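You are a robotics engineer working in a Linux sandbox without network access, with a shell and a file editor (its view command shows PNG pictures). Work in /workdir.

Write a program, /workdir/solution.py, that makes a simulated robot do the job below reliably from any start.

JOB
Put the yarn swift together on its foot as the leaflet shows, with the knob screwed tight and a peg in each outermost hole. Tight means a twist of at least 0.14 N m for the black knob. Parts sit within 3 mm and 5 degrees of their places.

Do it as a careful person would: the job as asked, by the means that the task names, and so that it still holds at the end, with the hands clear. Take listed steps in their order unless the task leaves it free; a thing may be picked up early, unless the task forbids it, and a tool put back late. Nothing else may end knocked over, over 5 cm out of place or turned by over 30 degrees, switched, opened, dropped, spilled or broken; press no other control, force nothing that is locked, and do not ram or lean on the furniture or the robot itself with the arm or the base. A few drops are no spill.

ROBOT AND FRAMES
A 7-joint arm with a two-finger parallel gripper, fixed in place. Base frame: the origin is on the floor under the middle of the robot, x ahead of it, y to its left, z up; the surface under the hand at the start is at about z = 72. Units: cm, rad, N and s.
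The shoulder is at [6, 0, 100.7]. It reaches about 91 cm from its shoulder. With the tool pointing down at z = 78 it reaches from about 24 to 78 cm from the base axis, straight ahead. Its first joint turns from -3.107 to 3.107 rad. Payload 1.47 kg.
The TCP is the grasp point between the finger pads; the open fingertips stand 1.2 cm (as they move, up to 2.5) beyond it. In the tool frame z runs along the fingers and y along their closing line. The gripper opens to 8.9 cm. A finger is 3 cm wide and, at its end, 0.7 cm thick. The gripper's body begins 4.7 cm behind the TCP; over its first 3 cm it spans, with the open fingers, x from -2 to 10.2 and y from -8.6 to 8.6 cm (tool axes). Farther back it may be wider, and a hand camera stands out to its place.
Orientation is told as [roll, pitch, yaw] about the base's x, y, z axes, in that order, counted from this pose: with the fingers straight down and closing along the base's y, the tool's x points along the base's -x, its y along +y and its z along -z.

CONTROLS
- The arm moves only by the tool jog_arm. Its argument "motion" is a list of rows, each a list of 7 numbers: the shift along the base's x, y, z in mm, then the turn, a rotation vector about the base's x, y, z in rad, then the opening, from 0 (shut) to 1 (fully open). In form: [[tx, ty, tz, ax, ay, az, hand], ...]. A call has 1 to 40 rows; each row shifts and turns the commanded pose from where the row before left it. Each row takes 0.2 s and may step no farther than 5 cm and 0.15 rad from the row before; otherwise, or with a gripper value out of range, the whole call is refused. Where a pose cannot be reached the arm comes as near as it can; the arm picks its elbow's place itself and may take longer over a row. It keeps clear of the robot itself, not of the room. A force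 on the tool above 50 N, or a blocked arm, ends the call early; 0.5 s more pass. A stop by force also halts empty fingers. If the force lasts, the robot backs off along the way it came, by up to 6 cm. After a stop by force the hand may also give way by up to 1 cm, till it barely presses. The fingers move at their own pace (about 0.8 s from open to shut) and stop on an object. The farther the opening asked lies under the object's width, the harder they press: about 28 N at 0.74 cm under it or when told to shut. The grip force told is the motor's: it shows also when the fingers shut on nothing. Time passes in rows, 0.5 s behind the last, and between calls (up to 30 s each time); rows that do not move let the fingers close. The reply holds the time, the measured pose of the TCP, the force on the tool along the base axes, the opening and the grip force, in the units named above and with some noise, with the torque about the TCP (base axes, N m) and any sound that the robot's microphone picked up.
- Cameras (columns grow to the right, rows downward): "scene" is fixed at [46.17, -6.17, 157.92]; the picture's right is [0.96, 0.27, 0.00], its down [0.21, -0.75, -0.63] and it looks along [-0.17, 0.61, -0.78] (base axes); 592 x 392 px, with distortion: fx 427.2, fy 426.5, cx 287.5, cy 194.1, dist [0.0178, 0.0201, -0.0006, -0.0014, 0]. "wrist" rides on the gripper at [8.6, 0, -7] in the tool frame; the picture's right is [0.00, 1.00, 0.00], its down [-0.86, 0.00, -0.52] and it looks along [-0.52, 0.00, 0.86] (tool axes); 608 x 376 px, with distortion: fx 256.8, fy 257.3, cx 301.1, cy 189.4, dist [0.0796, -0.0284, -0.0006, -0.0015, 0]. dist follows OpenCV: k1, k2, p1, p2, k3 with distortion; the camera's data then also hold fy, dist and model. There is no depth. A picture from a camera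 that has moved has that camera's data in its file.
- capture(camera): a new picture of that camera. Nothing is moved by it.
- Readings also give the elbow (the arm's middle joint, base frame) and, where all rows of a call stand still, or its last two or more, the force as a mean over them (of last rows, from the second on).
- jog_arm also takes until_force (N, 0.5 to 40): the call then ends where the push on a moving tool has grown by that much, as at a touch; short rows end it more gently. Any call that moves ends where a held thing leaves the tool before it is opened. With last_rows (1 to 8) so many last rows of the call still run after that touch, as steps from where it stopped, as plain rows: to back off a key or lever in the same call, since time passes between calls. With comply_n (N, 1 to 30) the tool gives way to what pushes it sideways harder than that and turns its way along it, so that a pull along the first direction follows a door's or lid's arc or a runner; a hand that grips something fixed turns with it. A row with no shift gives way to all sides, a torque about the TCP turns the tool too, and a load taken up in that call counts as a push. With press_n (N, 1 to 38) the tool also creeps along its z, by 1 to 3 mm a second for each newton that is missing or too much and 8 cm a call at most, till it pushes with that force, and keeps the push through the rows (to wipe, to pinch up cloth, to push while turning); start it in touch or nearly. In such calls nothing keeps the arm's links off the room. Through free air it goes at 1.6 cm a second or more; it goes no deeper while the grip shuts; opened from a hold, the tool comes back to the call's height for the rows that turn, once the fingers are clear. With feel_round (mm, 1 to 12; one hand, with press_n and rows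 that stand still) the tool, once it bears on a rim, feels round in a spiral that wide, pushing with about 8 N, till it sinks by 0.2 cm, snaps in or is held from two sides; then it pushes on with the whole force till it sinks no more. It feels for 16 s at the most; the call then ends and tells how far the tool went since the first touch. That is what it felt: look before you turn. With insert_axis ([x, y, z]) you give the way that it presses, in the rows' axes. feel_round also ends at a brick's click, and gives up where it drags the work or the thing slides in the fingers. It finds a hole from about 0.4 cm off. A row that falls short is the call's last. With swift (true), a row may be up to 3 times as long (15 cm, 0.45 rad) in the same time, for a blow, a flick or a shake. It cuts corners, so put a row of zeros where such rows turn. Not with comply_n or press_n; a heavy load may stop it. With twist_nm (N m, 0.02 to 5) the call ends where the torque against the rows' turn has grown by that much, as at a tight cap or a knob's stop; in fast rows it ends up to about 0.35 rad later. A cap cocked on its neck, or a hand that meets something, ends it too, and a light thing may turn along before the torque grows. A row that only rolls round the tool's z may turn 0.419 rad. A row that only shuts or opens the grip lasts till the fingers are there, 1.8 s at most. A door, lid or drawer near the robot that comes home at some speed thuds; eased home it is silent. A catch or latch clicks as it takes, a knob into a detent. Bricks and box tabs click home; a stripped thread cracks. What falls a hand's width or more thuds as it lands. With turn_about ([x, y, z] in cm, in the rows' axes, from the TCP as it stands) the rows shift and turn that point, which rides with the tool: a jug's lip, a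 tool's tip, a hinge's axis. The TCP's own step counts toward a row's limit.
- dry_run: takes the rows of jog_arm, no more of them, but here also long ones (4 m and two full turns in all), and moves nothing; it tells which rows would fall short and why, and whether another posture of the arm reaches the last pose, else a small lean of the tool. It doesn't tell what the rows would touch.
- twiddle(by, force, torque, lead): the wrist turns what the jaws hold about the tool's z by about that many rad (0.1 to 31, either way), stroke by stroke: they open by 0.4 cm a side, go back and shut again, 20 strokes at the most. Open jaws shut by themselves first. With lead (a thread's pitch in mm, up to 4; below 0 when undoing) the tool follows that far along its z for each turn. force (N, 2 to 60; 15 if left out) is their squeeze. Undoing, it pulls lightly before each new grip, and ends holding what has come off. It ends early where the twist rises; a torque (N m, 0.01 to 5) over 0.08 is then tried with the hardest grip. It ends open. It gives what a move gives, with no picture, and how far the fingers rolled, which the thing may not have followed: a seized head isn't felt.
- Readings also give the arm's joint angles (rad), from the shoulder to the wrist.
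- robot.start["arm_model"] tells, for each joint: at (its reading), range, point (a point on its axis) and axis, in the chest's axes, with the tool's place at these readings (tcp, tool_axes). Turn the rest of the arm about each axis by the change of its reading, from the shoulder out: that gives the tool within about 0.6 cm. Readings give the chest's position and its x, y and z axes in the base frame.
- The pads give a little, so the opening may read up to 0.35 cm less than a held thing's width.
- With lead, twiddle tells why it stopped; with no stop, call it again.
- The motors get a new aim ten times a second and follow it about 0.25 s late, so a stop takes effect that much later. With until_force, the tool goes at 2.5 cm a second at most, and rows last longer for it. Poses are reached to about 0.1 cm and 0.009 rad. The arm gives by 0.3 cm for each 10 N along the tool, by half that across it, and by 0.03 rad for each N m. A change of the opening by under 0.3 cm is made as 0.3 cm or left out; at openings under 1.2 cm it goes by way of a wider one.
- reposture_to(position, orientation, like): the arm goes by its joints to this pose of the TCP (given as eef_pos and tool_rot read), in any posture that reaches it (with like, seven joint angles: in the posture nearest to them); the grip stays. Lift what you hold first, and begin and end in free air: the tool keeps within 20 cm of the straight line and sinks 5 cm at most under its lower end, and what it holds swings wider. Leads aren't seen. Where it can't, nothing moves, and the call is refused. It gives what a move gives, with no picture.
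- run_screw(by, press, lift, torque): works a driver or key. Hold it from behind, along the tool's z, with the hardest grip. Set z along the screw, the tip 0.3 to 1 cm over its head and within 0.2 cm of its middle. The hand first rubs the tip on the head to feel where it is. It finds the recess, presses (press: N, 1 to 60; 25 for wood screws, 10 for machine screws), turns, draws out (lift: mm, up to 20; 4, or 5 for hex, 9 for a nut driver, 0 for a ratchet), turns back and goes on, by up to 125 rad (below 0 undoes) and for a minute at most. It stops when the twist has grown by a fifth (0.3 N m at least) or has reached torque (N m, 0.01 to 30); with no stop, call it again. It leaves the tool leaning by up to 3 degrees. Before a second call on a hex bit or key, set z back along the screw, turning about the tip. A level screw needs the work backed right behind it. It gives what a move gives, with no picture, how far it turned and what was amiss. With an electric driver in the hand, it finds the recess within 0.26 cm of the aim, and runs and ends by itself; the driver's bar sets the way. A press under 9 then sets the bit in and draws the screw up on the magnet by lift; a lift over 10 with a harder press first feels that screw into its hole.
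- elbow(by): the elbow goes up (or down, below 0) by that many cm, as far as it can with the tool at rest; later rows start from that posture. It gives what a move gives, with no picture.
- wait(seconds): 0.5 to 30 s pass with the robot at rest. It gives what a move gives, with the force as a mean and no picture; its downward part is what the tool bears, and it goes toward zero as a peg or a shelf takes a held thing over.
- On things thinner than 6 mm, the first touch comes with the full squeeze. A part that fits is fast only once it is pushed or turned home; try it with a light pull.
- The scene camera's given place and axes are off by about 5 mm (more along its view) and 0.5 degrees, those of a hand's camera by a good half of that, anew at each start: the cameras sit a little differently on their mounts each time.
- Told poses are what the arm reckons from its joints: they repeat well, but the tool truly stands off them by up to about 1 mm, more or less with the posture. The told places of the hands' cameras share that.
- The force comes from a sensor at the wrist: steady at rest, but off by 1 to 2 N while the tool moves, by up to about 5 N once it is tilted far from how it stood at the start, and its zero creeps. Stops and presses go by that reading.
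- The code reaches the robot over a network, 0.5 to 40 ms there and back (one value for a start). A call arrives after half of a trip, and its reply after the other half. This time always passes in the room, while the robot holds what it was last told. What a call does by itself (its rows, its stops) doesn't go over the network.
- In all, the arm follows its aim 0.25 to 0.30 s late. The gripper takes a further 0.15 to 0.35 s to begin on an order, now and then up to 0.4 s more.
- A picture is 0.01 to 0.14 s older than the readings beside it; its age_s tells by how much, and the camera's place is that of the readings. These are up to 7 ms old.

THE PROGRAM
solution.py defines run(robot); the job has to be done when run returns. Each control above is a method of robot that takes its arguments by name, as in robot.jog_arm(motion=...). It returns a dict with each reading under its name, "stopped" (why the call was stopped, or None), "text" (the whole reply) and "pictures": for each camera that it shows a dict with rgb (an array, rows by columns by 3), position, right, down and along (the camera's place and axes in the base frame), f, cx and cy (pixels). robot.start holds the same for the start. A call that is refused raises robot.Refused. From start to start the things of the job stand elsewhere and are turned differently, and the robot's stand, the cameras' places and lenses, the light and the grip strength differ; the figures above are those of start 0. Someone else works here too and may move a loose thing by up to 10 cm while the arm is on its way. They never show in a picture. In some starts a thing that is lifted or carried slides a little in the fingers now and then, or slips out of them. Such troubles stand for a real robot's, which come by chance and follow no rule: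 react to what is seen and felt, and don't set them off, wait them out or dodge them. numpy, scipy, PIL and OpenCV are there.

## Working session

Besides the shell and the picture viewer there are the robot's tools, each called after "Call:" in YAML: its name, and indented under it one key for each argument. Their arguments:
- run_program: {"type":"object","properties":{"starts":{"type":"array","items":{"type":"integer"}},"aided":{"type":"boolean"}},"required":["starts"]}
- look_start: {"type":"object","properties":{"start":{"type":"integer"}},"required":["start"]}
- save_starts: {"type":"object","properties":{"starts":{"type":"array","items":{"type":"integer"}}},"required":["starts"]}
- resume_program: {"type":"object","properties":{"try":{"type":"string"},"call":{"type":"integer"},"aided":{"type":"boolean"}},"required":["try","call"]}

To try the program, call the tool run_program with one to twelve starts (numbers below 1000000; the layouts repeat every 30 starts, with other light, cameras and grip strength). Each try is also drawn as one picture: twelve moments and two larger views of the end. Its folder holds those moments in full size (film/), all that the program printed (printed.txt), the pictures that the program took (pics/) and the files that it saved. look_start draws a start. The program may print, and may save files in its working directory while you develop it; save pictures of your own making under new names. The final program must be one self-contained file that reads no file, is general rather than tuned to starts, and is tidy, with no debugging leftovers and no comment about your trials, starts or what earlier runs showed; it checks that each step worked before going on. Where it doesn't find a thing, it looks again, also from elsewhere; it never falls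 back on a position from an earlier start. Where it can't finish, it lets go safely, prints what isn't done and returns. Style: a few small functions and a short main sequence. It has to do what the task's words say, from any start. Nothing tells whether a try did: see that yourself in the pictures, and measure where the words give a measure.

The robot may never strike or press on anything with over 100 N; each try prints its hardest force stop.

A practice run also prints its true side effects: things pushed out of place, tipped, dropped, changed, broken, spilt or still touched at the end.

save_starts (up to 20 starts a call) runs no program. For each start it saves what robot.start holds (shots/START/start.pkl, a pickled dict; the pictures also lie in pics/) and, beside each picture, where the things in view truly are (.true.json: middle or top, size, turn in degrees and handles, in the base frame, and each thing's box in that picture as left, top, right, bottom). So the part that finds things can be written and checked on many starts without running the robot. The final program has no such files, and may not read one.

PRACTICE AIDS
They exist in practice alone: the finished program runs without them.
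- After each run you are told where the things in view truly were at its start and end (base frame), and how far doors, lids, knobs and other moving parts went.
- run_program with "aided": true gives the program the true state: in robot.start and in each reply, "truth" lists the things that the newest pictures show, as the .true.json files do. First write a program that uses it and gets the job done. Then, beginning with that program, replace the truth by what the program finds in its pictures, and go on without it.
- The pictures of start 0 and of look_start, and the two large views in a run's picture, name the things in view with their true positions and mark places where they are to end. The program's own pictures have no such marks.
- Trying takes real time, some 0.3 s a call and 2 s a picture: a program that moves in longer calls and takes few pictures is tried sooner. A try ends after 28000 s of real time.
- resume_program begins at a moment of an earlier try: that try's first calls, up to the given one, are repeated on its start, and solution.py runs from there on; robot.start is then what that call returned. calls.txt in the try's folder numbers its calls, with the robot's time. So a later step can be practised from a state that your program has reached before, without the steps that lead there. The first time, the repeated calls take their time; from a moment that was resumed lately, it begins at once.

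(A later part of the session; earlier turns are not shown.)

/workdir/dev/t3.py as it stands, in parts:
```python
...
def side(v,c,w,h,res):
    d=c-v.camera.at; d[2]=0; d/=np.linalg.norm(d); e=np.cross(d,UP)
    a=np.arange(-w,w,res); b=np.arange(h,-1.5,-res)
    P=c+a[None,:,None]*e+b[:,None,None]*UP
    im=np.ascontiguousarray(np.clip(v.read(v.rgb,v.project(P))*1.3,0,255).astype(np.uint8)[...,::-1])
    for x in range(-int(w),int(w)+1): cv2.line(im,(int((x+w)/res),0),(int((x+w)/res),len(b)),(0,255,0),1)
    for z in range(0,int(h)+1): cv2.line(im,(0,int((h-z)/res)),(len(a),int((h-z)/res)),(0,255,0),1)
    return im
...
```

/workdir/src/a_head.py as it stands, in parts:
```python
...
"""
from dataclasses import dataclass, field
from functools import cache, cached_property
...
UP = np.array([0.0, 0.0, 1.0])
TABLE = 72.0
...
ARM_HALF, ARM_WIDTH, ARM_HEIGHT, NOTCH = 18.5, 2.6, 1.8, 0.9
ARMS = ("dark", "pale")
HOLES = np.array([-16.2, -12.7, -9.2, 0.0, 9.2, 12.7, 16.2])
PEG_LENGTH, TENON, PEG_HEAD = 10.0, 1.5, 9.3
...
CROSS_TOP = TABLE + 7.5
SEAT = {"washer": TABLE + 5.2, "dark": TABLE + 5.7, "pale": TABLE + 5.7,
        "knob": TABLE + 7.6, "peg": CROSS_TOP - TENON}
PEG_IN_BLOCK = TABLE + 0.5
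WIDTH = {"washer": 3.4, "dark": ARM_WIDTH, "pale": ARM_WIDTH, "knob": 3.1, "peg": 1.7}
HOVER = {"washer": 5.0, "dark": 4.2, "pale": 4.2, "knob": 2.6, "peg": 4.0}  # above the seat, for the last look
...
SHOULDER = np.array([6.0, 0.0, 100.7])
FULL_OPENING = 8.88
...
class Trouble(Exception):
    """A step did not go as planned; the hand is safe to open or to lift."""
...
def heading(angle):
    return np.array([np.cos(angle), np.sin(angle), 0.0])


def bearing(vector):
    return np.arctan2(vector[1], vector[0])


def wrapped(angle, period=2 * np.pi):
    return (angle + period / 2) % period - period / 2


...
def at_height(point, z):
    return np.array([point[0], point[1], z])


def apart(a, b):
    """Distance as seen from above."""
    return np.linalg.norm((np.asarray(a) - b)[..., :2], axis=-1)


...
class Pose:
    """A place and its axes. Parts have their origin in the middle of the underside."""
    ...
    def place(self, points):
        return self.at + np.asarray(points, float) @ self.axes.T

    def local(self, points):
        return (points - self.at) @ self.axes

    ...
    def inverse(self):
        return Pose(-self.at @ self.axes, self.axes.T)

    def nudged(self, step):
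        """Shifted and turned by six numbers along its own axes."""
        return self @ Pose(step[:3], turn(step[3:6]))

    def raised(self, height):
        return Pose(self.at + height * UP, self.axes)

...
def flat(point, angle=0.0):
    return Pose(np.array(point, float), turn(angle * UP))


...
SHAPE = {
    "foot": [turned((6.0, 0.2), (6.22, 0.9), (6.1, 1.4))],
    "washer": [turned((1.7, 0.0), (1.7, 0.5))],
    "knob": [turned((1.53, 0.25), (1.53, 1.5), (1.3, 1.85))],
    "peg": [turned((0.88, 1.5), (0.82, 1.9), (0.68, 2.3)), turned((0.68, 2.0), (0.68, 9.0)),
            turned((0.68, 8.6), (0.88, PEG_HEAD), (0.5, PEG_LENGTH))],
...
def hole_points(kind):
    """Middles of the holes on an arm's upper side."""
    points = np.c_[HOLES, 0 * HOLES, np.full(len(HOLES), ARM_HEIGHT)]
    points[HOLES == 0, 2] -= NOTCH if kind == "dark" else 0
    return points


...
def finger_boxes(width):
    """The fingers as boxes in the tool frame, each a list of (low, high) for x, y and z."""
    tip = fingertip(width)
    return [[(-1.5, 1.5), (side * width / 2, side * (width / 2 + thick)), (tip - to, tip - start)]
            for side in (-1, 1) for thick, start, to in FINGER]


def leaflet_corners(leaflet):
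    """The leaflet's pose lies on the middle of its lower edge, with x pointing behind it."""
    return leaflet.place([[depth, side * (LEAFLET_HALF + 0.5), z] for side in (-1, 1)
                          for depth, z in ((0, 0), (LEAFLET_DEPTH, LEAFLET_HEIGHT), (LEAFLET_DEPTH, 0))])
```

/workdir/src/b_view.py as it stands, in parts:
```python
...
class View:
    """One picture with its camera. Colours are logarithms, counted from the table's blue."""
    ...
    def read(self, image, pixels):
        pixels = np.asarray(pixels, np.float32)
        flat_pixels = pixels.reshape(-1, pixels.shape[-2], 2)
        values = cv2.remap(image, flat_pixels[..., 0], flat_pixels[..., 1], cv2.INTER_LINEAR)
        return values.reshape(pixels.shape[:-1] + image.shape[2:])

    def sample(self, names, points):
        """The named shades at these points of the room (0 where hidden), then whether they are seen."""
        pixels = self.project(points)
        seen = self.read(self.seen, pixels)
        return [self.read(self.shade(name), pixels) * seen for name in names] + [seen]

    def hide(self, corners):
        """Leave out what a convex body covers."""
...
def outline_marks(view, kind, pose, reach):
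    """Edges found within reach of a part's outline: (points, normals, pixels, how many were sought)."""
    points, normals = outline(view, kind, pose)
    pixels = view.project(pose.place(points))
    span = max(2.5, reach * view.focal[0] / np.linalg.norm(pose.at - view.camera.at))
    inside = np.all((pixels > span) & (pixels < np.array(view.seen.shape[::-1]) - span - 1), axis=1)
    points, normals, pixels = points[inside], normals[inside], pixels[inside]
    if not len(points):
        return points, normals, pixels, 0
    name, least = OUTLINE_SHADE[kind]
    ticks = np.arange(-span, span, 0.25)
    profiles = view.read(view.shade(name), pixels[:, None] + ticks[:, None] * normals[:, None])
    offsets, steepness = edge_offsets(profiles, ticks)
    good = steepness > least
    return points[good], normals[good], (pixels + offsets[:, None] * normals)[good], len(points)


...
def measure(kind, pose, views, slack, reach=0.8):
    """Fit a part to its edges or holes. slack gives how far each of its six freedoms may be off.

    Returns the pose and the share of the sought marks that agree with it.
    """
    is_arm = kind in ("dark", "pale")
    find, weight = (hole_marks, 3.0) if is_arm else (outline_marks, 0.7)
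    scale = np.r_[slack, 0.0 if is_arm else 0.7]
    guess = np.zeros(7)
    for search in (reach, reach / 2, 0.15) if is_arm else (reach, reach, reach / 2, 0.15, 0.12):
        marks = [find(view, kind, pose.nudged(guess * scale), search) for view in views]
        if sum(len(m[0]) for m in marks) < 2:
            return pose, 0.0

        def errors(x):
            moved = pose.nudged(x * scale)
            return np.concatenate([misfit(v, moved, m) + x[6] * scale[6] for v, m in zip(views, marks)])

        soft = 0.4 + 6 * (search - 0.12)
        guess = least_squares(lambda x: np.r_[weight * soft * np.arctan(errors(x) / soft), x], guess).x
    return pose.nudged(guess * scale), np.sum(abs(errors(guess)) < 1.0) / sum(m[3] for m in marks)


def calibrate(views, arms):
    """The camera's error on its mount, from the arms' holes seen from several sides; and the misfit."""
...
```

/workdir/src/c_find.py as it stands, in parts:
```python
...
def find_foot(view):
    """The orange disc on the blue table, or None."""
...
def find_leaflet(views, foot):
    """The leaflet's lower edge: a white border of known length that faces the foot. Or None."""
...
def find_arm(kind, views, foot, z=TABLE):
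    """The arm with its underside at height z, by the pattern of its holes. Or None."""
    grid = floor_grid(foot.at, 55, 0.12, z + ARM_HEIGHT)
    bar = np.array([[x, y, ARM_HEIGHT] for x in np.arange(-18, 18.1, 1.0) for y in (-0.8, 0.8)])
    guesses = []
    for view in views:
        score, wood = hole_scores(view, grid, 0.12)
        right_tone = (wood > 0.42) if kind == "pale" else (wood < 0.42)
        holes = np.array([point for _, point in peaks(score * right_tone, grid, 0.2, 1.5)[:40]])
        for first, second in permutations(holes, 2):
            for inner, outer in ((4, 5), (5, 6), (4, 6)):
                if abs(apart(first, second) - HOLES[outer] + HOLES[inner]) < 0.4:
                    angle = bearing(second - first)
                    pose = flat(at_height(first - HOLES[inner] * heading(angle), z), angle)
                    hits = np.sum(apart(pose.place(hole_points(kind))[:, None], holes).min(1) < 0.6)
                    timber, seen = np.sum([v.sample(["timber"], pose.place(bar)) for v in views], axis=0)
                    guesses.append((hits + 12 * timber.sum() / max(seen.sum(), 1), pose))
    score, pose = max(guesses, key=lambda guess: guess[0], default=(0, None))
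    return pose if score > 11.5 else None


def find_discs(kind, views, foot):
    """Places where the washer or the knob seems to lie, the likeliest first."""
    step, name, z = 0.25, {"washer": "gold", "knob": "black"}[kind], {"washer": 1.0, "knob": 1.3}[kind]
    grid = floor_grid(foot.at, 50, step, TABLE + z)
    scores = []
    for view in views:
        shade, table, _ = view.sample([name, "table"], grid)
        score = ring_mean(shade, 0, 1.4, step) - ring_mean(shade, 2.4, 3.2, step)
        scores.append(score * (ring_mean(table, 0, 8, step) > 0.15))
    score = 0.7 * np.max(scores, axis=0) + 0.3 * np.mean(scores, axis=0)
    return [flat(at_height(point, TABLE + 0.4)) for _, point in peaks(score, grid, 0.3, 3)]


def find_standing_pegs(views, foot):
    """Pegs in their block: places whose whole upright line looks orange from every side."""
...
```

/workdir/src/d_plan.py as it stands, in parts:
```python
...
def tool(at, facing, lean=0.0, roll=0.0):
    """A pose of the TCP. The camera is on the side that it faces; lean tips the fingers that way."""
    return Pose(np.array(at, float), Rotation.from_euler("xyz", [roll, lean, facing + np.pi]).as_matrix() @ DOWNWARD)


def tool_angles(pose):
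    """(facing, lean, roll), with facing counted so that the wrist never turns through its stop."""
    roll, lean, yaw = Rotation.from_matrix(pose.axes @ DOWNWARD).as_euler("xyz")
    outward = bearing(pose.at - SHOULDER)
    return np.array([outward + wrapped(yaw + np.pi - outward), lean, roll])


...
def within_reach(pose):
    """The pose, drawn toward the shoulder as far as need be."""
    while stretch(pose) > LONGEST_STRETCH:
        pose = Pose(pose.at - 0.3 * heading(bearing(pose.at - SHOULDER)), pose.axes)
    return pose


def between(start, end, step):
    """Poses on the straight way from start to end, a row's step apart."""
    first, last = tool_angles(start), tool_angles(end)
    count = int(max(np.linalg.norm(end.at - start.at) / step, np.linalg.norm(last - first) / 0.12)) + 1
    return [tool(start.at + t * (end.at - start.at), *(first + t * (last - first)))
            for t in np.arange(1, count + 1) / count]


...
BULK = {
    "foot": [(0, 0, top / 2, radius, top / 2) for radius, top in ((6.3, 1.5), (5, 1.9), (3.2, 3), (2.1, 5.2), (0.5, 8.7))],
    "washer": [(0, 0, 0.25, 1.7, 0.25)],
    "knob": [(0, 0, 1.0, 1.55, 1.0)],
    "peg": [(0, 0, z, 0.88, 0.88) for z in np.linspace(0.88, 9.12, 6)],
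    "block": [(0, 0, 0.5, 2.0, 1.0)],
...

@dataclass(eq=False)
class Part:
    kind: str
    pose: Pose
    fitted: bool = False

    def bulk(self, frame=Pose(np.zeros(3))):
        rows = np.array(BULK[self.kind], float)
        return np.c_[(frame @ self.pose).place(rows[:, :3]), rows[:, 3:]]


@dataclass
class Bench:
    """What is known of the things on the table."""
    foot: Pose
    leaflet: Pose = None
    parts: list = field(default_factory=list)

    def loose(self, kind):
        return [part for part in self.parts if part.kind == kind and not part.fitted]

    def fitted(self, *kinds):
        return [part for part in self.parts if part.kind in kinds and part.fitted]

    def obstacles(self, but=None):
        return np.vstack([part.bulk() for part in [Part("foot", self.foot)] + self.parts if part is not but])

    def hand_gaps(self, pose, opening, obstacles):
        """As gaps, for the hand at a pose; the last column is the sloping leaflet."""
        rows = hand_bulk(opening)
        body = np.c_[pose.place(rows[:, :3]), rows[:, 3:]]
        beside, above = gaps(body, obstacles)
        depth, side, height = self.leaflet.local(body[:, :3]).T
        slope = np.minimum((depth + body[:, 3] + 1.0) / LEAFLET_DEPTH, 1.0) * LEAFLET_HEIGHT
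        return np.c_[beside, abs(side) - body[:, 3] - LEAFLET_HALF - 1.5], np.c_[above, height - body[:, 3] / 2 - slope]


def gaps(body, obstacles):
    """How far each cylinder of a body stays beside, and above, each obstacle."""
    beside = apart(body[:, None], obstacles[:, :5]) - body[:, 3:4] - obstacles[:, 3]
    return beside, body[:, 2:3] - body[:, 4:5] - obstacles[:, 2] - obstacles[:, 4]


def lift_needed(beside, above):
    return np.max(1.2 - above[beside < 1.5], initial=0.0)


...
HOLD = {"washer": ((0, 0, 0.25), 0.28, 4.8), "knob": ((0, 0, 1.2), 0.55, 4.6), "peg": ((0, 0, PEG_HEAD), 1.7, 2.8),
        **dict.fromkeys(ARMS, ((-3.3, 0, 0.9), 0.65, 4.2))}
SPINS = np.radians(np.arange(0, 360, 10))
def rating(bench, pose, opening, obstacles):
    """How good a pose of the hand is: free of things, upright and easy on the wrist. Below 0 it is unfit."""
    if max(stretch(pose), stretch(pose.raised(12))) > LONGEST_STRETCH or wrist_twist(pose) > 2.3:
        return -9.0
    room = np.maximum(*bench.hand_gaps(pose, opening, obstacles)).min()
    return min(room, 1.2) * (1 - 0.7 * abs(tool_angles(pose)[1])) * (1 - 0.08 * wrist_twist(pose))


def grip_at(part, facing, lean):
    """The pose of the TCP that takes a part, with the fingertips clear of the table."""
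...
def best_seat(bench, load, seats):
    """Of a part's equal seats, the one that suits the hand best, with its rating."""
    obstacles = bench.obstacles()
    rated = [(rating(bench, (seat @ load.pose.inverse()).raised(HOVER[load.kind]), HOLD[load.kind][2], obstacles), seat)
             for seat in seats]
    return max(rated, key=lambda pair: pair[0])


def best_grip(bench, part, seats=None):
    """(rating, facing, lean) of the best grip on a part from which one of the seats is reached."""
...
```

```bash
cd /workdir && python - <<'E'
p='/workdir/src/d_plan.py'; s=open(p).read()
a=s.index("@dataclass(eq=False)"); b=s.index("    def hand_gaps")
s=s[:a]+'''@dataclass(eq=False)
class Part:
    kind: str
    pose: Pose

    def bulk(self, frame=Pose(np.zeros(3))):
        rows = np.array(BULK[self.kind], float)
        return np.c_[(frame @ self.pose).place(rows[:, :3]), rows[:, 3:]]


@dataclass
class Bench:
    """What is known of the table. Fitted parts turn with the cross and are given in its frame."""
    foot: Pose
    cross: Pose = None
    leaflet: Pose = None
    loose: list = field(default_factory=list)
    fitted: list = field(default_factory=list)
    views: list = field(default_factory=list)

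    def obstacles(self, but=None):
        return np.vstack([Part("foot", self.foot).bulk()] + [part.bulk(self.cross) for part in self.fitted]
                         + [part.bulk() for part in self.loose if part is not but])

'''+s[b:]
s=s.replace('''def gaps(body''','''def of_kind(parts, *kinds):
    return [part for part in parts if part.kind in kinds]


def gaps(body''')
s=s.replace("obstacles[:, :5]) -","obstacles) -")
s=s.replace('''    rated = [(rating(bench, (seat @ load.pose.inverse()).raised(HOVER[load.kind]), HOLD[load.kind][2], obstacles), seat)
             for seat in seats]
    return max(rated, key=lambda pair: pair[0])''','''    hovering = [(bench.cross @ seat @ load.pose.inverse()).raised(HOVER[load.kind]) for seat in seats]
    scores = [rating(bench, pose, HOLD[load.kind][2], obstacles) for pose in hovering]
    return max(scores), seats[np.argmax(scores)]''')
open(p,'w').write(s)

p='/workdir/src/a_head.py'; s=open(p).read()
s=s.replace('''    """Middles of the holes on an arm's upper side."""
''','''    """Middles of the holes on the upper side of an arm or of the whole cross."""
    if kind == "cross":
        points = hole_points("pale")[HOLES != 0]
        return np.vstack([points, points[:, [1, 0, 2]]])
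''')
s=s.replace('''def apart(a, b):
    """Distance as seen from above."""
    return np.linalg.norm((np.asarray(a) - b)[..., :2], axis=-1)''','''def apart(a, b):
    """Distance as seen from above."""
    return np.linalg.norm(a[..., :2] - b[..., :2], axis=-1)''')
open(p,'w').write(s)

p='/workdir/src/b_view.py'; s=open(p).read()
s=s.replace('is_arm = kind in ("dark", "pale")','is_arm = kind not in SHAPE')
s=s.replace('''    points, normals, pixels = points[inside], normals[inside], pixels[inside]
''','''    inside &= view.read(view.seen, pixels) > 0.5
    points, normals, pixels = points[inside], normals[inside], pixels[inside]
''')
open(p,'w').write(s)
E
cat > src/e_hand.py <<'E'


# ------------------------------------------------------------------ the hand

class Hand:
    """Moves, grips and takes pictures. What it holds, its load, is given in the tool frame."""

    def __init__(self, robot):
        self.robot, self.reading = robot, robot.start
        self.opening, self.mount, self.load = FULL_OPENING, np.zeros(6), None

    @property
    def pose(self):
        roll, lean, yaw = self.reading["tool_rot"]
        return tool(self.reading["eef_pos"], yaw - np.pi, lean, roll)

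    @property
    def width(self):
        return self.reading["gripper_width"]

    @property
    def held(self):
        return self.pose @ self.load.pose

    def follow(self, corners, step, **options):
        """Go straight from corner to corner. Returns whether something stopped the hand."""
        poses = [self.pose]
        for corner in corners:
            poses += between(poses[-1], corner, step) + [corner]
        rows = [[*10 * (b.at - a.at), *Rotation.from_matrix(b.axes @ a.axes.T).as_rotvec(), self.opening / FULL_OPENING]
                for a, b in zip(poses, poses[1:] + poses[-1:])]
        for first in range(0, len(rows), 40):
            self.reading = self.robot.jog_arm(motion=np.array(rows[first:first + 40]).tolist(), **options)
            if self.load and self.width < WIDTH[self.load.kind] - 0.7:
                self.load = None
                raise Trouble("a part slipped out of the fingers")
            if self.reading["stopped"]:
                return True
        return False

    def move(self, *corners, step=3.5):
        if self.follow(corners, step) or np.linalg.norm(self.pose.at - corners[-1].at) > 1.0:
            raise Trouble("the hand did not get where it should")

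    def bring(self, goal):
        """Put the load exactly at a pose."""
        self.move(goal @ self.load.pose.inverse(), step=1.5)
        for _ in range(3):
            error = goal.at - self.held.at
            if np.linalg.norm(error) > 0.025:
                self.move(Pose(self.pose.at + error, self.pose.axes))

    def lower(self, goal, force=4.0, step=0.16):
        """Go down to a pose of the TCP, or until something is touched. Returns whether it was."""
        return self.follow([goal], step, until_force=force)

    def open_to(self, opening):
        self.opening, self.load = opening, None
        self.reading = self.robot.jog_arm(motion=[[0.0] * 6 + [opening / FULL_OPENING]] * 3)

    def look(self):
        view = View(self.robot.capture(camera="wrist")["pictures"]["wrist"], self.mount)
        for box in finger_boxes(self.width):
            view.hide(self.pose.place(list(product(*box))))
        return view


def travel(hand, bench, goal):
    """Go to a pose over all that is in the way, and no higher. An arm is first drawn away from the leaflet."""
    corners, obstacles = [hand.pose, goal], bench.obstacles()
    if hand.load and hand.load.kind in ARMS:
        behind = bench.leaflet.axes[:, 0]
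        corners.insert(1, Pose(hand.pose.at - max((hand.held.at - bench.foot.at) @ behind, 0) * behind, hand.pose.axes))
    level = [Pose(at_height(corner.at, max(hand.pose.at[2], goal.at[2])), corner.axes) for corner in corners]
    lift = 0.0
    for pose in [pose for start, end in zip(level, level[1:]) for pose in between(start, end, 1.5)]:
        lift = max(lift, lift_needed(*bench.hand_gaps(pose, max(hand.opening, round(hand.width)), obstacles)))
        if hand.load:
            lift = max(lift, lift_needed(*gaps(hand.load.bulk(pose), obstacles)))
    hand.move(*[within_reach(corner.raised(lift)) for corner in level], goal)


def look_from(hand, bench, pose):
    """A picture from a pose, or from as near to it as there is room."""
    pose = within_reach(pose)
    travel(hand, bench, within_reach(pose.raised(lift_needed(*bench.hand_gaps(pose, hand.opening, bench.obstacles())))))
    return hand.look()
E
cat > src/f_survey.py <<'E'


# ------------------------------------------------------------------ looking over the table

# How far a part's first guess may be off, in each of its six freedoms.
ON_TABLE = {"washer": [1, 1, 1, 0, 0, 0], "knob": [1, 1, 0.5, 0, 0, 0], "peg": [0.4, 0.4, 0, 0, 0, 0],
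            **dict.fromkeys(ARMS, [1, 1, 0, 0, 0, 0.05])}


def overviews(hand, bench, attempt):
    """Pictures of the table from the left, the middle and the right; every attempt from other places."""
    outward = bench.leaflet.angle if bench.leaflet else bearing(bench.foot.at - SHOULDER)
    frame = flat(bench.foot.at + 5 * bool(attempt) * heading(2.4 * attempt), outward)
    hand.opening = FULL_OPENING
    views = []
    for ahead, aside, facing, lean in ((-4, 20, np.pi / 2, 0), (2, 3, 0, 0.12), (-3, -18, -np.pi / 2, 0)):
        pose = within_reach(tool(frame.place([ahead, aside, 34]), outward + facing, lean))
        hand.move(within_reach(Pose(at_height(hand.pose.at, pose.at[2]), hand.pose.axes)), pose)
        views.append(hand.look())
    return views


def sight(kind, views, foot):
    """The loose parts of a kind that the pictures show."""
    if kind == "peg":
        guesses = find_standing_pegs(views, foot)
    elif kind in ARMS:
        guesses = find_arm(kind, views, foot)
    else:
        guesses = find_discs(kind, views, foot)[:3]
    fits = [measure(kind, guess, views, ON_TABLE[kind]) for guess in guesses]
    return [Part(kind, pose) for pose, share in fits if share > 0.4][:KIT[kind]]


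def sight_cross(bench, views, reach=0.5):
    """Measure the spindle's place and how the arms on it have turned and tipped. Returns whether they show."""
    foot, share = measure("foot", bench.foot, views, [0.1, 0.1, 0, 0, 0, 0], 0.3)
    cross = flat(at_height((foot if share > 0.3 else bench.foot).at, SEAT["dark"]), bench.cross.angle)
    arms = len(of_kind(bench.fitted, *ARMS))
    if arms:
        cross, share = measure("dark" if arms == 1 else "cross", cross, views, [0.03, 0.03, 0.05, 0.02, 0.02, 0.2], reach)
    if share > 0.4:
        bench.cross = cross
    return share > 0.4


def survey(hand, bench, wanted=()):
    """Find the leaflet, the cross and all loose parts; look from elsewhere while a wanted kind is missing."""
    for attempt in range(4):
        bench.views = overviews(hand, bench, attempt)
        bench.leaflet = find_leaflet(bench.views, bench.foot) or bench.leaflet
        for view in bench.views:
            view.hide(leaflet_corners(bench.leaflet))
        if of_kind(bench.fitted, *ARMS):
            for angle in find_cross(bench.views, bench.foot):
                bench.cross = flat(bench.cross.at, bench.cross.angle + wrapped(angle - bench.cross.angle, np.pi))
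            sight_cross(bench, bench.views)
        bench.loose = [part for kind in KIT if len(of_kind(bench.fitted, kind)) < KIT[kind]
                       for part in sight(kind, bench.views, bench.foot)]
        bench.loose += [Part("block", peg.pose) for peg in of_kind(bench.loose, "peg")]
        missing = [kind for kind in wanted if len(of_kind(bench.loose + bench.fitted, kind)) < KIT[kind]]
        if not missing:
            return
    raise Trouble("not found: " + ", ".join(missing))


def get_bearings(hand):
    """Find the foot and the leaflet, and calibrate the wrist camera."""
    foot = find_foot(View(hand.robot.start["pictures"]["scene"]))
    outward = bearing(foot.at - SHOULDER)
    above = within_reach(tool(foot.at + 34 * UP, outward))
    hand.reading = hand.robot.reposture_to(position=above.at.tolist(), orientation=[0.0, 0.0, float(outward - np.pi)],
                                           like=[float(outward), 0.3, 0.0, 1.4, 0.0, 1.1, 0.0])
    bench = Bench(foot)
    for attempt in range(4):
        views = overviews(hand, bench, attempt)
        bench.foot = measure("foot", find_foot(views[1]) or bench.foot, views, [1, 1, 0, 0, 0, 0], 1.2)[0]
        bench.leaflet = find_leaflet(views, bench.foot)
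        if bench.leaflet is None:
            continue
        for view in views:
            view.hide(leaflet_corners(bench.leaflet))
        arms = {kind: pose for kind in ARMS for pose in find_arm(kind, views, bench.foot)}
        if not arms:
            continue
        nearest = min(arms.values(), key=lambda arm: apart(arm.at, SHOULDER))
        outward = bearing(nearest.at - SHOULDER)
        for facing in outward + np.array([-np.pi / 2, 0, np.pi / 2]):
            views.append(look_from(hand, bench, tool(nearest.at - 6 * heading(outward) + 21 * UP, facing)))
        hand.mount, misfit_px = calibrate(views, arms)
        bench.foot, share = measure("foot", bench.foot, views, [1, 1, 0, 0, 0, 0], 1.0)
        if misfit_px < 0.5 and share > 0.5:
            bench.cross = flat(at_height(bench.foot.at, SEAT["dark"]))
            return bench
    raise Trouble("the foot, the leaflet or the arms are not to be made out")
E
cat > src/g_steps.py <<'E'


# ------------------------------------------------------------------ taking and fitting parts

IN_HAND = {"washer": [0.3, 0.3, 0.05, 0, 0, 0], "knob": [0.3, 0.3, 0.05, 0, 0, 0], "peg": [0.15, 0.15, 0.15, 0.02, 0.02, 0],
           **dict.fromkeys(ARMS, [0.5, 0.05, 0.02, 0, 0, 0])}
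ENTRY = {"washer": 3.5, "dark": 3.0, "pale": 2.1, "knob": 1.1, "peg": TENON}  # above the seat, a part meets its mate
CAUGHT = {"washer": 2.0, "dark": 1.5, "pale": 1.2, "knob": 0.92, "peg": 0.2}  # this near the seat it has found it
SEARCH = [np.zeros(3)] * 2 + [radius * heading(a) for radius, count in ((0.16, 6), (0.32, 12))
                              for a in np.linspace(0, 2 * np.pi, count, endpoint=False)]


def pick(hand, bench, part, seats=None):
    """Measure a loose part from both sides and from just above, take it and lift it off."""
    score, facing, lean = best_grip(bench, part, seats)
    if score < 0:
        raise Trouble(f"no room to take the {part.kind}")
    above = grip_at(part, facing, lean).raised(10)
    views = [look_from(hand, bench, above.nudged(np.array([0, side, 0, 0, 0, 0]))) for side in (-7, 7)]
    part.pose, share = measure(part.kind, part.pose, views, ON_TABLE[part.kind], 0.6)
    score, facing, lean = best_grip(bench, part, seats)
    if share < 0.4 or score < 0:
        raise Trouble(f"the {part.kind} is not where it was")
    hand.opening = HOLD[part.kind][2]
    travel(hand, bench, grip_at(part, facing, lean).raised(4.5))
    if measure(part.kind, part.pose, [hand.look()], 0.1 * np.array(ON_TABLE[part.kind]), 0.3)[1] < 0.35:
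        raise Trouble(f"the {part.kind} has moved")
    if hand.lower(grip_at(part, facing, lean), force=5.0, step=0.3):
        raise Trouble(f"the fingers met something at the {part.kind}")
    hand.open_to(0.0)
    if abs(hand.width - WIDTH[part.kind]) > 0.35:
        hand.open_to(HOLD[part.kind][2])
        raise Trouble(f"the fingers missed the {part.kind}")
    bench.loose.remove(part)
    hand.load = Part(part.kind, hand.pose.inverse() @ part.pose)
    hand.load.pose.at[1] = 0.0
    hand.move(hand.pose.raised(3.0), step=1.0)


def sight_load(hand, view):
    """Measure how the part sits in the fingers."""
    pose, share = measure(hand.load.kind, hand.held, [view], IN_HAND[hand.load.kind], 0.4)
    if share > 0.35:
        hand.load.pose = hand.pose.inverse() @ pose
    return share > 0.35


def let_go(hand):
    hand.open_to(HOLD[hand.load.kind][2])


def insert(hand, bench, seats):
    """Carry the load to the best of its seats and lower it in, feeling round if it misses."""
    kind, seat = hand.load.kind, best_seat(bench, hand.load, seats)[1]

    def over(height, offset=np.zeros(3)):
        return bench.cross @ seat @ flat(height * UP + offset)

    travel(hand, bench, over(HOVER[kind]) @ hand.load.pose.inverse())
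    for offset in SEARCH:
        view = hand.look()
        sight_load(hand, view)
        sight_cross(bench, [view], 0.8)
        hand.bring(over(ENTRY[kind] + 0.4, offset))
        hand.lower(over(0.03, offset) @ hand.load.pose.inverse(), force=3.0)
        if over(0).local(hand.held.at)[2] < CAUGHT[kind]:
            let_go(hand)
            return Part(kind, seat)
        hand.move(over(HOVER[kind]) @ hand.load.pose.inverse(), step=1.0)
    raise Trouble(f"the {kind} does not find its seat")


def tighten(hand, bench):
    """Screw the knob down from straight above until the twist rises."""
    knob = Part("knob", flat(at_height(bench.cross.at, KNOB_ON_THREAD)))
    grip = grip_at(knob, tool_angles(hand.pose)[0], 0.0)
    hand.move(grip, step=0.5)
    hand.move(grip)
    for _ in range(5):
        hand.reading = hand.robot.twiddle(by=15.0, force=15.0, torque=TIGHT, lead=1.25)
        hand.opening = hand.width
        if "twist" in (hand.reading["stopped"] or ""):
            break
    else:
        raise Trouble("the knob does not come tight")
    if abs(grip.at[2] - hand.pose.at[2] - (KNOB_ON_THREAD - SEAT["knob"])) > 0.35:
        raise Trouble("the knob has not run down its thread")


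def is_seated(bench, part, views):
    """Whether the pictures show a part in its seat."""
    seat = bench.cross @ part.pose
    slack = [0.1, 0.1, 0.5, 0.02, 0.02, 0.1] if part.kind in ARMS else [0.1, 0.1, 0.5, 0.02, 0.02, 0]
    pose, share = measure(part.kind, seat, views, slack, 0.8)
    return share > 0.4 and np.linalg.norm(pose.at - seat.at) < 0.4


def fit(hand, bench, kind, seats):
    """Take a part of a kind, set it in and see that it sits."""
    part = max(of_kind(bench.loose, kind), key=lambda part: best_grip(bench, part, seats)[0])
    pick(hand, bench, part, seats)
    part = insert(hand, bench, seats)
    if kind == "knob":
        tighten(hand, bench)
    hand.move(hand.pose.raised(4.0), step=1.0)
    bench.fitted.append(part)
    above = tool(hand.pose.at + 6 * UP, *tool_angles(hand.pose)[:2])
    views = [look_from(hand, bench, above.nudged(np.array([0, side, 0, 0, 0, 0]))) for side in (-6, 6)]
    sight_cross(bench, views, 0.8)
    if not is_seated(bench, part, views):
        bench.fitted.remove(part)
        raise Trouble(f"the {kind} is not seen in its seat")


def cross_merit(bench, angle, knob):
    """How well a cross at this angle keeps clear of the pegs and the loose arms and lets the hand get at the knob."""
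    trial = replace(bench, cross=flat(bench.cross.at, angle), fitted=[Part(kind, SEATS[kind][0]) for kind in ARMS],
                    loose=of_kind(bench.loose, "peg", "block", "knob"))
    arms = np.vstack([arm.bulk(trial.cross) for arm in trial.fitted])
    to_pegs = min([gaps(arms, peg.bulk())[0].min() for peg in of_kind(bench.loose, "peg")], default=9.0)
    to_pale = min([gaps(trial.fitted[0].bulk(trial.cross), arm.bulk())[0].min() for arm in of_kind(bench.loose, "pale")])
    farthest = apart(trial.cross.place(hole_points("cross")), SHOULDER).max()
    to_knob = best_grip(trial, knob)[0] if knob else 1.0
    return min(to_pegs / 3, to_pale / 1.5, to_knob / 0.7, 1.0) + 0.01 * to_pegs - 0.02 * (farthest - apart(bench.foot.at, SHOULDER) - 12)


def best_cross(bench, knob):
    return max((cross_merit(bench, angle, knob), angle) for angle in np.radians(np.arange(0, 180, 7.5)))


def free_spot(bench):
    """A place on the bare table, near the foot, that stays free when the cross is on."""
    spots = [bench.cross.place(radius * heading(angle)) for radius in (11, 13, 15, 17, 19)
             for angle in np.radians([a + b for a in (45, 135, 225, 315) for b in (-12, 0, 12)])]
    spots = [at_height(spot, TABLE) for spot in spots]
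    disc = np.array([radius * heading(angle) for radius in (1.5, 3, 4.5) for angle in SPINS[::3]])

    def merit(spot):
        table, seen = np.sum([view.sample(["table"], spot + disc) for view in bench.views], axis=0)
        room = gaps(Part("knob", flat(spot)).bulk(), bench.obstacles())[0].min()
        to_leaflet = -bench.leaflet.local(spot)[0]
        return 10 * table.sum() / max(seen.sum(), 1) + 0.3 * min(room, 5, to_leaflet - 6) - 0.02 * apart(spot, SHOULDER)

    return max(spots, key=merit)


def put_down(hand, bench):
    """Set the load down on a free spot of the table."""
    goal = Pose(free_spot(bench), hand.held.axes) @ hand.load.pose.inverse()
    travel(hand, bench, goal.raised(2.0))
    hand.lower(goal.raised(-0.1))
    let_go(hand)
    hand.move(hand.pose.raised(4.0), step=1.0)


def lay_out_cross(hand, bench):
    """Choose how the cross is to stand; move the knob aside if it would be in the way."""
    knob = of_kind(bench.loose, "knob")[0]
    merit, angle = best_cross(bench, knob)
    if merit < 0.8:
        bench.cross = flat(bench.cross.at, best_cross(bench, None)[1])
        pick(hand, bench, knob)
        put_down(hand, bench)
        survey(hand, bench, KIT)
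    else:
        bench.cross = flat(bench.cross.at, angle)


def spun(point):
    return [flat(point, angle) for angle in SPINS]


SEATS = {"washer": spun((SEAT["washer"] - SEAT["dark"]) * UP), "knob": spun((SEAT["knob"] - SEAT["dark"]) * UP),
         "dark": [flat(0 * UP, angle) for angle in (0, np.pi)], "pale": [flat(0 * UP, angle) for angle in (np.pi / 2, -np.pi / 2)]}


def peg_holes(bench):
    """The outermost holes in opposite pairs, so that the cross stays level; the one nearest to the block comes last."""
    holes = [HOLES[-1] * heading(k * np.pi / 2) + (SEAT["peg"] - SEAT["dark"]) * UP for k in range(4)]
    block = np.mean([peg.pose.at for peg in of_kind(bench.loose, "peg")], axis=0)
    last = np.argmin(apart(bench.cross.place(holes), block))
    return [holes[(last + k) % 4] for k in (1, 3, 2, 0)]


def insist(hand, bench, kind, seats):
    """Fit a part; after trouble, look over the table and try again."""
    for _ in range(5):
        try:
            return fit(hand, bench, kind, seats)
        except Trouble as trouble:
            print(f"{trouble}; looking again")
            if hand.load:
                put_down(hand, bench)
            survey(hand, bench, [kind])
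    raise Trouble(f"the {kind} is not fitted")


def run(robot):
    hand = Hand(robot)
    try:
        bench = get_bearings(hand)
        survey(hand, bench, KIT)
        insist(hand, bench, "washer", SEATS["washer"])
        survey(hand, bench, KIT)
        lay_out_cross(hand, bench)
        for kind in ("dark", "pale", "knob"):
            insist(hand, bench, kind, SEATS[kind])
            survey(hand, bench, KIT)
        for hole in peg_holes(bench):
            insist(hand, bench, "peg", spun(hole))
        survey(hand, bench)
        print("done")
    except Trouble as trouble:
        print("Not done:", trouble)
E
python - <<'E'
p='/workdir/src/a_head.py'; s=open(p).read()
s=s.replace("from dataclasses import dataclass, field","from dataclasses import dataclass, field, replace")
s=s.replace('''ARMS = (''','''KIT = {"washer": 1, "dark": 1, "pale": 1, "knob": 1, "peg": 4}
ARMS = (''')
s=s.replace('''PEG_IN_BLOCK =''','''KNOB_ON_THREAD = TABLE + 8.33
TIGHT = 0.25  # N m, well over the 0.14 asked for
PEG_IN_BLOCK =''')
open(p,'w').write(s)
p='/workdir/src/c_find.py'; s=open(p).read()
s=s.replace('''by the pattern of its holes. Or None."""''','''by the pattern of its holes: a list of one pose or none."""''')
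s=s.replace("    return pose if score > 11.5 else None","    return [pose] if score > 11.5 else []")
s=s.replace('''def find_discs(''','''def find_cross(views, foot):
    """The direction of the dark arm on the spindle: a list of one angle or none."""
    angles = np.radians(np.arange(0, 180, 1.0))
    bar = np.array([[x, y, CROSS_TOP - TABLE] for x in np.r_[-18:-6.5, 7:18.5] for y in (-0.9, 0.9)])
    points = np.array([flat(foot.at, angle).place(bar) for angle in angles])
    timber, wood, seen = np.sum([view.sample(["timber", "wood"], points) for view in views], axis=(0, 3))
    score = (timber - np.maximum(wood - 0.3 * seen, 0)) / np.maximum(seen, 1)
    score = gaussian_filter1d(score, 1.5, mode="wrap")
    return [angles[score.argmax()]] if score.max() > 0.6 else []


def find_discs(''')
open(p,'w').write(s)
E
cat > dev/hook.py <<'E'


# ---- practice only: logging
import pickle as _pk, time as _tm, traceback as _tb
_LOG = open('log.txt', 'w'); _PICS = []; _S = {'truth': {}, 'n': 0}
np.set_printoptions(suppress=True, linewidth=220, precision=2)
def _log(*a): print(*a, file=_LOG, flush=True)
class _Rec:
    def __init__(s, r): s.r = r; s.start = r.start; s.Refused = r.Refused; s.last = r.start
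    def __getattr__(s, name):
        def call(**k):
            r = getattr(s.r, name)(**k); _S['n'] += 1
            if name == 'capture':
                p = r['pictures'][k['camera']]; h = _S.get('hand')
                _PICS.append(dict(pic={**p, 'rgb': cv2.imencode('.png', p['rgb'])[1]}, reading={a: b for a, b in s.last.items() if a not in ('pictures', 'text')}, truth=r.get('truth'), n=_S['n'], mount=h.mount.copy(),
                                  load=None if h.load is None else (h.load.kind, h.load.pose.at.copy(), h.load.pose.axes.copy())))
                _S['truth'] = r.get('truth') or []
                _log(f"  [{_S['n']}] pic {len(_PICS) - 1}", s.last['eef_pos'], s.last['tool_rot'])
            else:
                s.last = r; extra = [l for l in r['text'].split('\n') if l.startswith('heard')]
                if r['stopped'] or extra or name != 'jog_arm' or k.get('until_force'):
                    _log(f"  [{_S['n']}] {name} t={r['clock']}", r['eef_pos'], 'F', r['contact_force'], 'w', r['gripper_width'], (r['stopped'] or '')[:110], extra or '', r.get('fingers rolled', ''))
            return r
        return call
_NAME = {'washer': 'brass washer', 'knob': 'black knob', 'dark': 'dark swift arm', 'pale': 'pale swift arm', 'peg': 'swift peg', 'cross': 'dark swift arm'}
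_MID = {'washer': .25, 'knob': 1.0, 'dark': .9, 'pale': .9, 'peg': 5.0, 'cross': .9}
def _vs(kind, pose):
    T = [t for t in _S['truth'] if t['name'] == _NAME.get(kind) and 'yaw' in t]
    if not T: return ''
    c = pose.place([0, 0, _MID[kind]]); t = min(T, key=lambda t: np.linalg.norm(c - t['centre']))
    a = '' if kind in SHAPE else f" dyaw {np.degrees(wrapped(pose.angle - np.radians(t['yaw'] + 90), np.pi)):.1f}"
    return f"| err {c - t['centre']}{a} truetilt {t['tilt']}"
def _wrap(name, show):
    f = globals()[name]
    def g(*a, **k):
        if show is None: _log(name, *[x for x in a if isinstance(x, str)], *[x.kind for x in a if isinstance(x, Part)])
        r = f(*a, **k)
        if show: _log('   ', name, show(r, *a, **k))
        return r
    globals()[name] = g
_wrap('measure', lambda r, kind, pose, views, *a: f"{kind} {r[0].at} ang {np.degrees(r[0].angle):.1f} tilt {np.degrees(r[0].tilt):.1f} moved {r[0].at - pose.at} share {r[1]:.2f} views {len(views)} {_vs(kind, r[0])}")
_wrap('calibrate', lambda r, *a: r)
_wrap('best_cross', lambda r, *a: np.round(r, 2))
_wrap('find_cross', lambda r, *a: np.degrees(r))
_wrap('is_seated', lambda r, *a: r)
for _n in ('survey', 'pick', 'insert', 'tighten', 'put_down'): _wrap(_n, None)
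_init = Hand.__init__
def _hinit(s, r): _init(s, r); _S['hand'] = s
Hand.__init__ = _hinit
_lg = let_go
def let_go(hand): _log('    let_go', hand.load.kind, hand.held.at, 'F', hand.reading['contact_force']); _lg(hand)
_run = run; _print = print
def print(*a, **k):
    _print(*a, **k)
    if 'file' not in k: _log('PRINT', *a)
def run(robot):
    t0 = _tm.time()
    try: _run(_Rec(robot))
    except Exception: _log(_tb.format_exc()); raise
    finally:
        _pk.dump(_PICS, open('pics.pkl', 'wb')); _log('real', round(_tm.time() - t0), 'cpu', round(_tm.process_time()), 'calls', _S['n'], 'pics', len(_PICS))
E
cat > dev/build.sh <<'E'
#!/bin/bash
cd /workdir; cat src/*.py > solution.py
if [ "$1" != final ]; then cat dev/hook.py $2 >> solution.py; fi
python -m py_compile solution.py && wc -l solution.py
E
chmod +x dev/build.sh; dev/build.sh
```

```text
1113 solution.py
```

Call:
run_program:
  starts: [9]
  aided: true

```text
start 9: the program ran to its end; ended at 222 s after 99 calls; force stops 0; side effects: none; picture: runs/016_start9/film.png
truly, at the start (base frame, cm): brass washer middle [37.9, 22.7, 73.4], turned -52.0 degrees; dark swift arm middle [17.9, 56.6, 72.9], turned -46.0 degrees; pale swift arm middle [21.8, 71.6, 72.9], turned 125.0 degrees; swift peg middle [52.4, 31.6, 77.5], turned -52.0 degrees; swift peg middle [50.1, 34.6, 77.5], turned -52.0 degrees; swift peg middle [49.4, 29.3, 77.5], turned -52.0 degrees; swift peg middle [47.1, 32.3, 77.5], turned -52.0 degrees; black knob middle [35.2, 50.1, 73.0], turned 72.0 degrees; peg board middle [41.5, 25.5, 73.0], turned -52.0 degrees; leaflet middle [53.2, 57.3, 85.3], turned -46.0 degrees
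truly, at the end (base frame, cm): brass washer middle [30.8, 40.6, 77.5], turned -33.0 degrees; dark swift arm middle [30.7, 40.7, 78.6], turned 7.0 degrees; pale swift arm middle [21.8, 71.6, 72.9], turned 125.0 degrees; swift peg middle [52.4, 31.6, 77.5], turned -52.0 degrees; swift peg middle [50.1, 34.6, 77.5], turned -52.0 degrees; swift peg middle [49.4, 29.3, 77.5], turned -52.0 degrees; swift peg middle [47.1, 32.3, 77.5], turned -52.0 degrees; black knob middle [35.2, 50.1, 73.0], turned 72.0 degrees; peg board middle [41.5, 25.5, 73.0], turned -52.0 degrees; leaflet middle [53.2, 57.3, 85.3], turned -46.0 degrees
the dark is not seen in its seat; looking again
Not done: not found: dark
```

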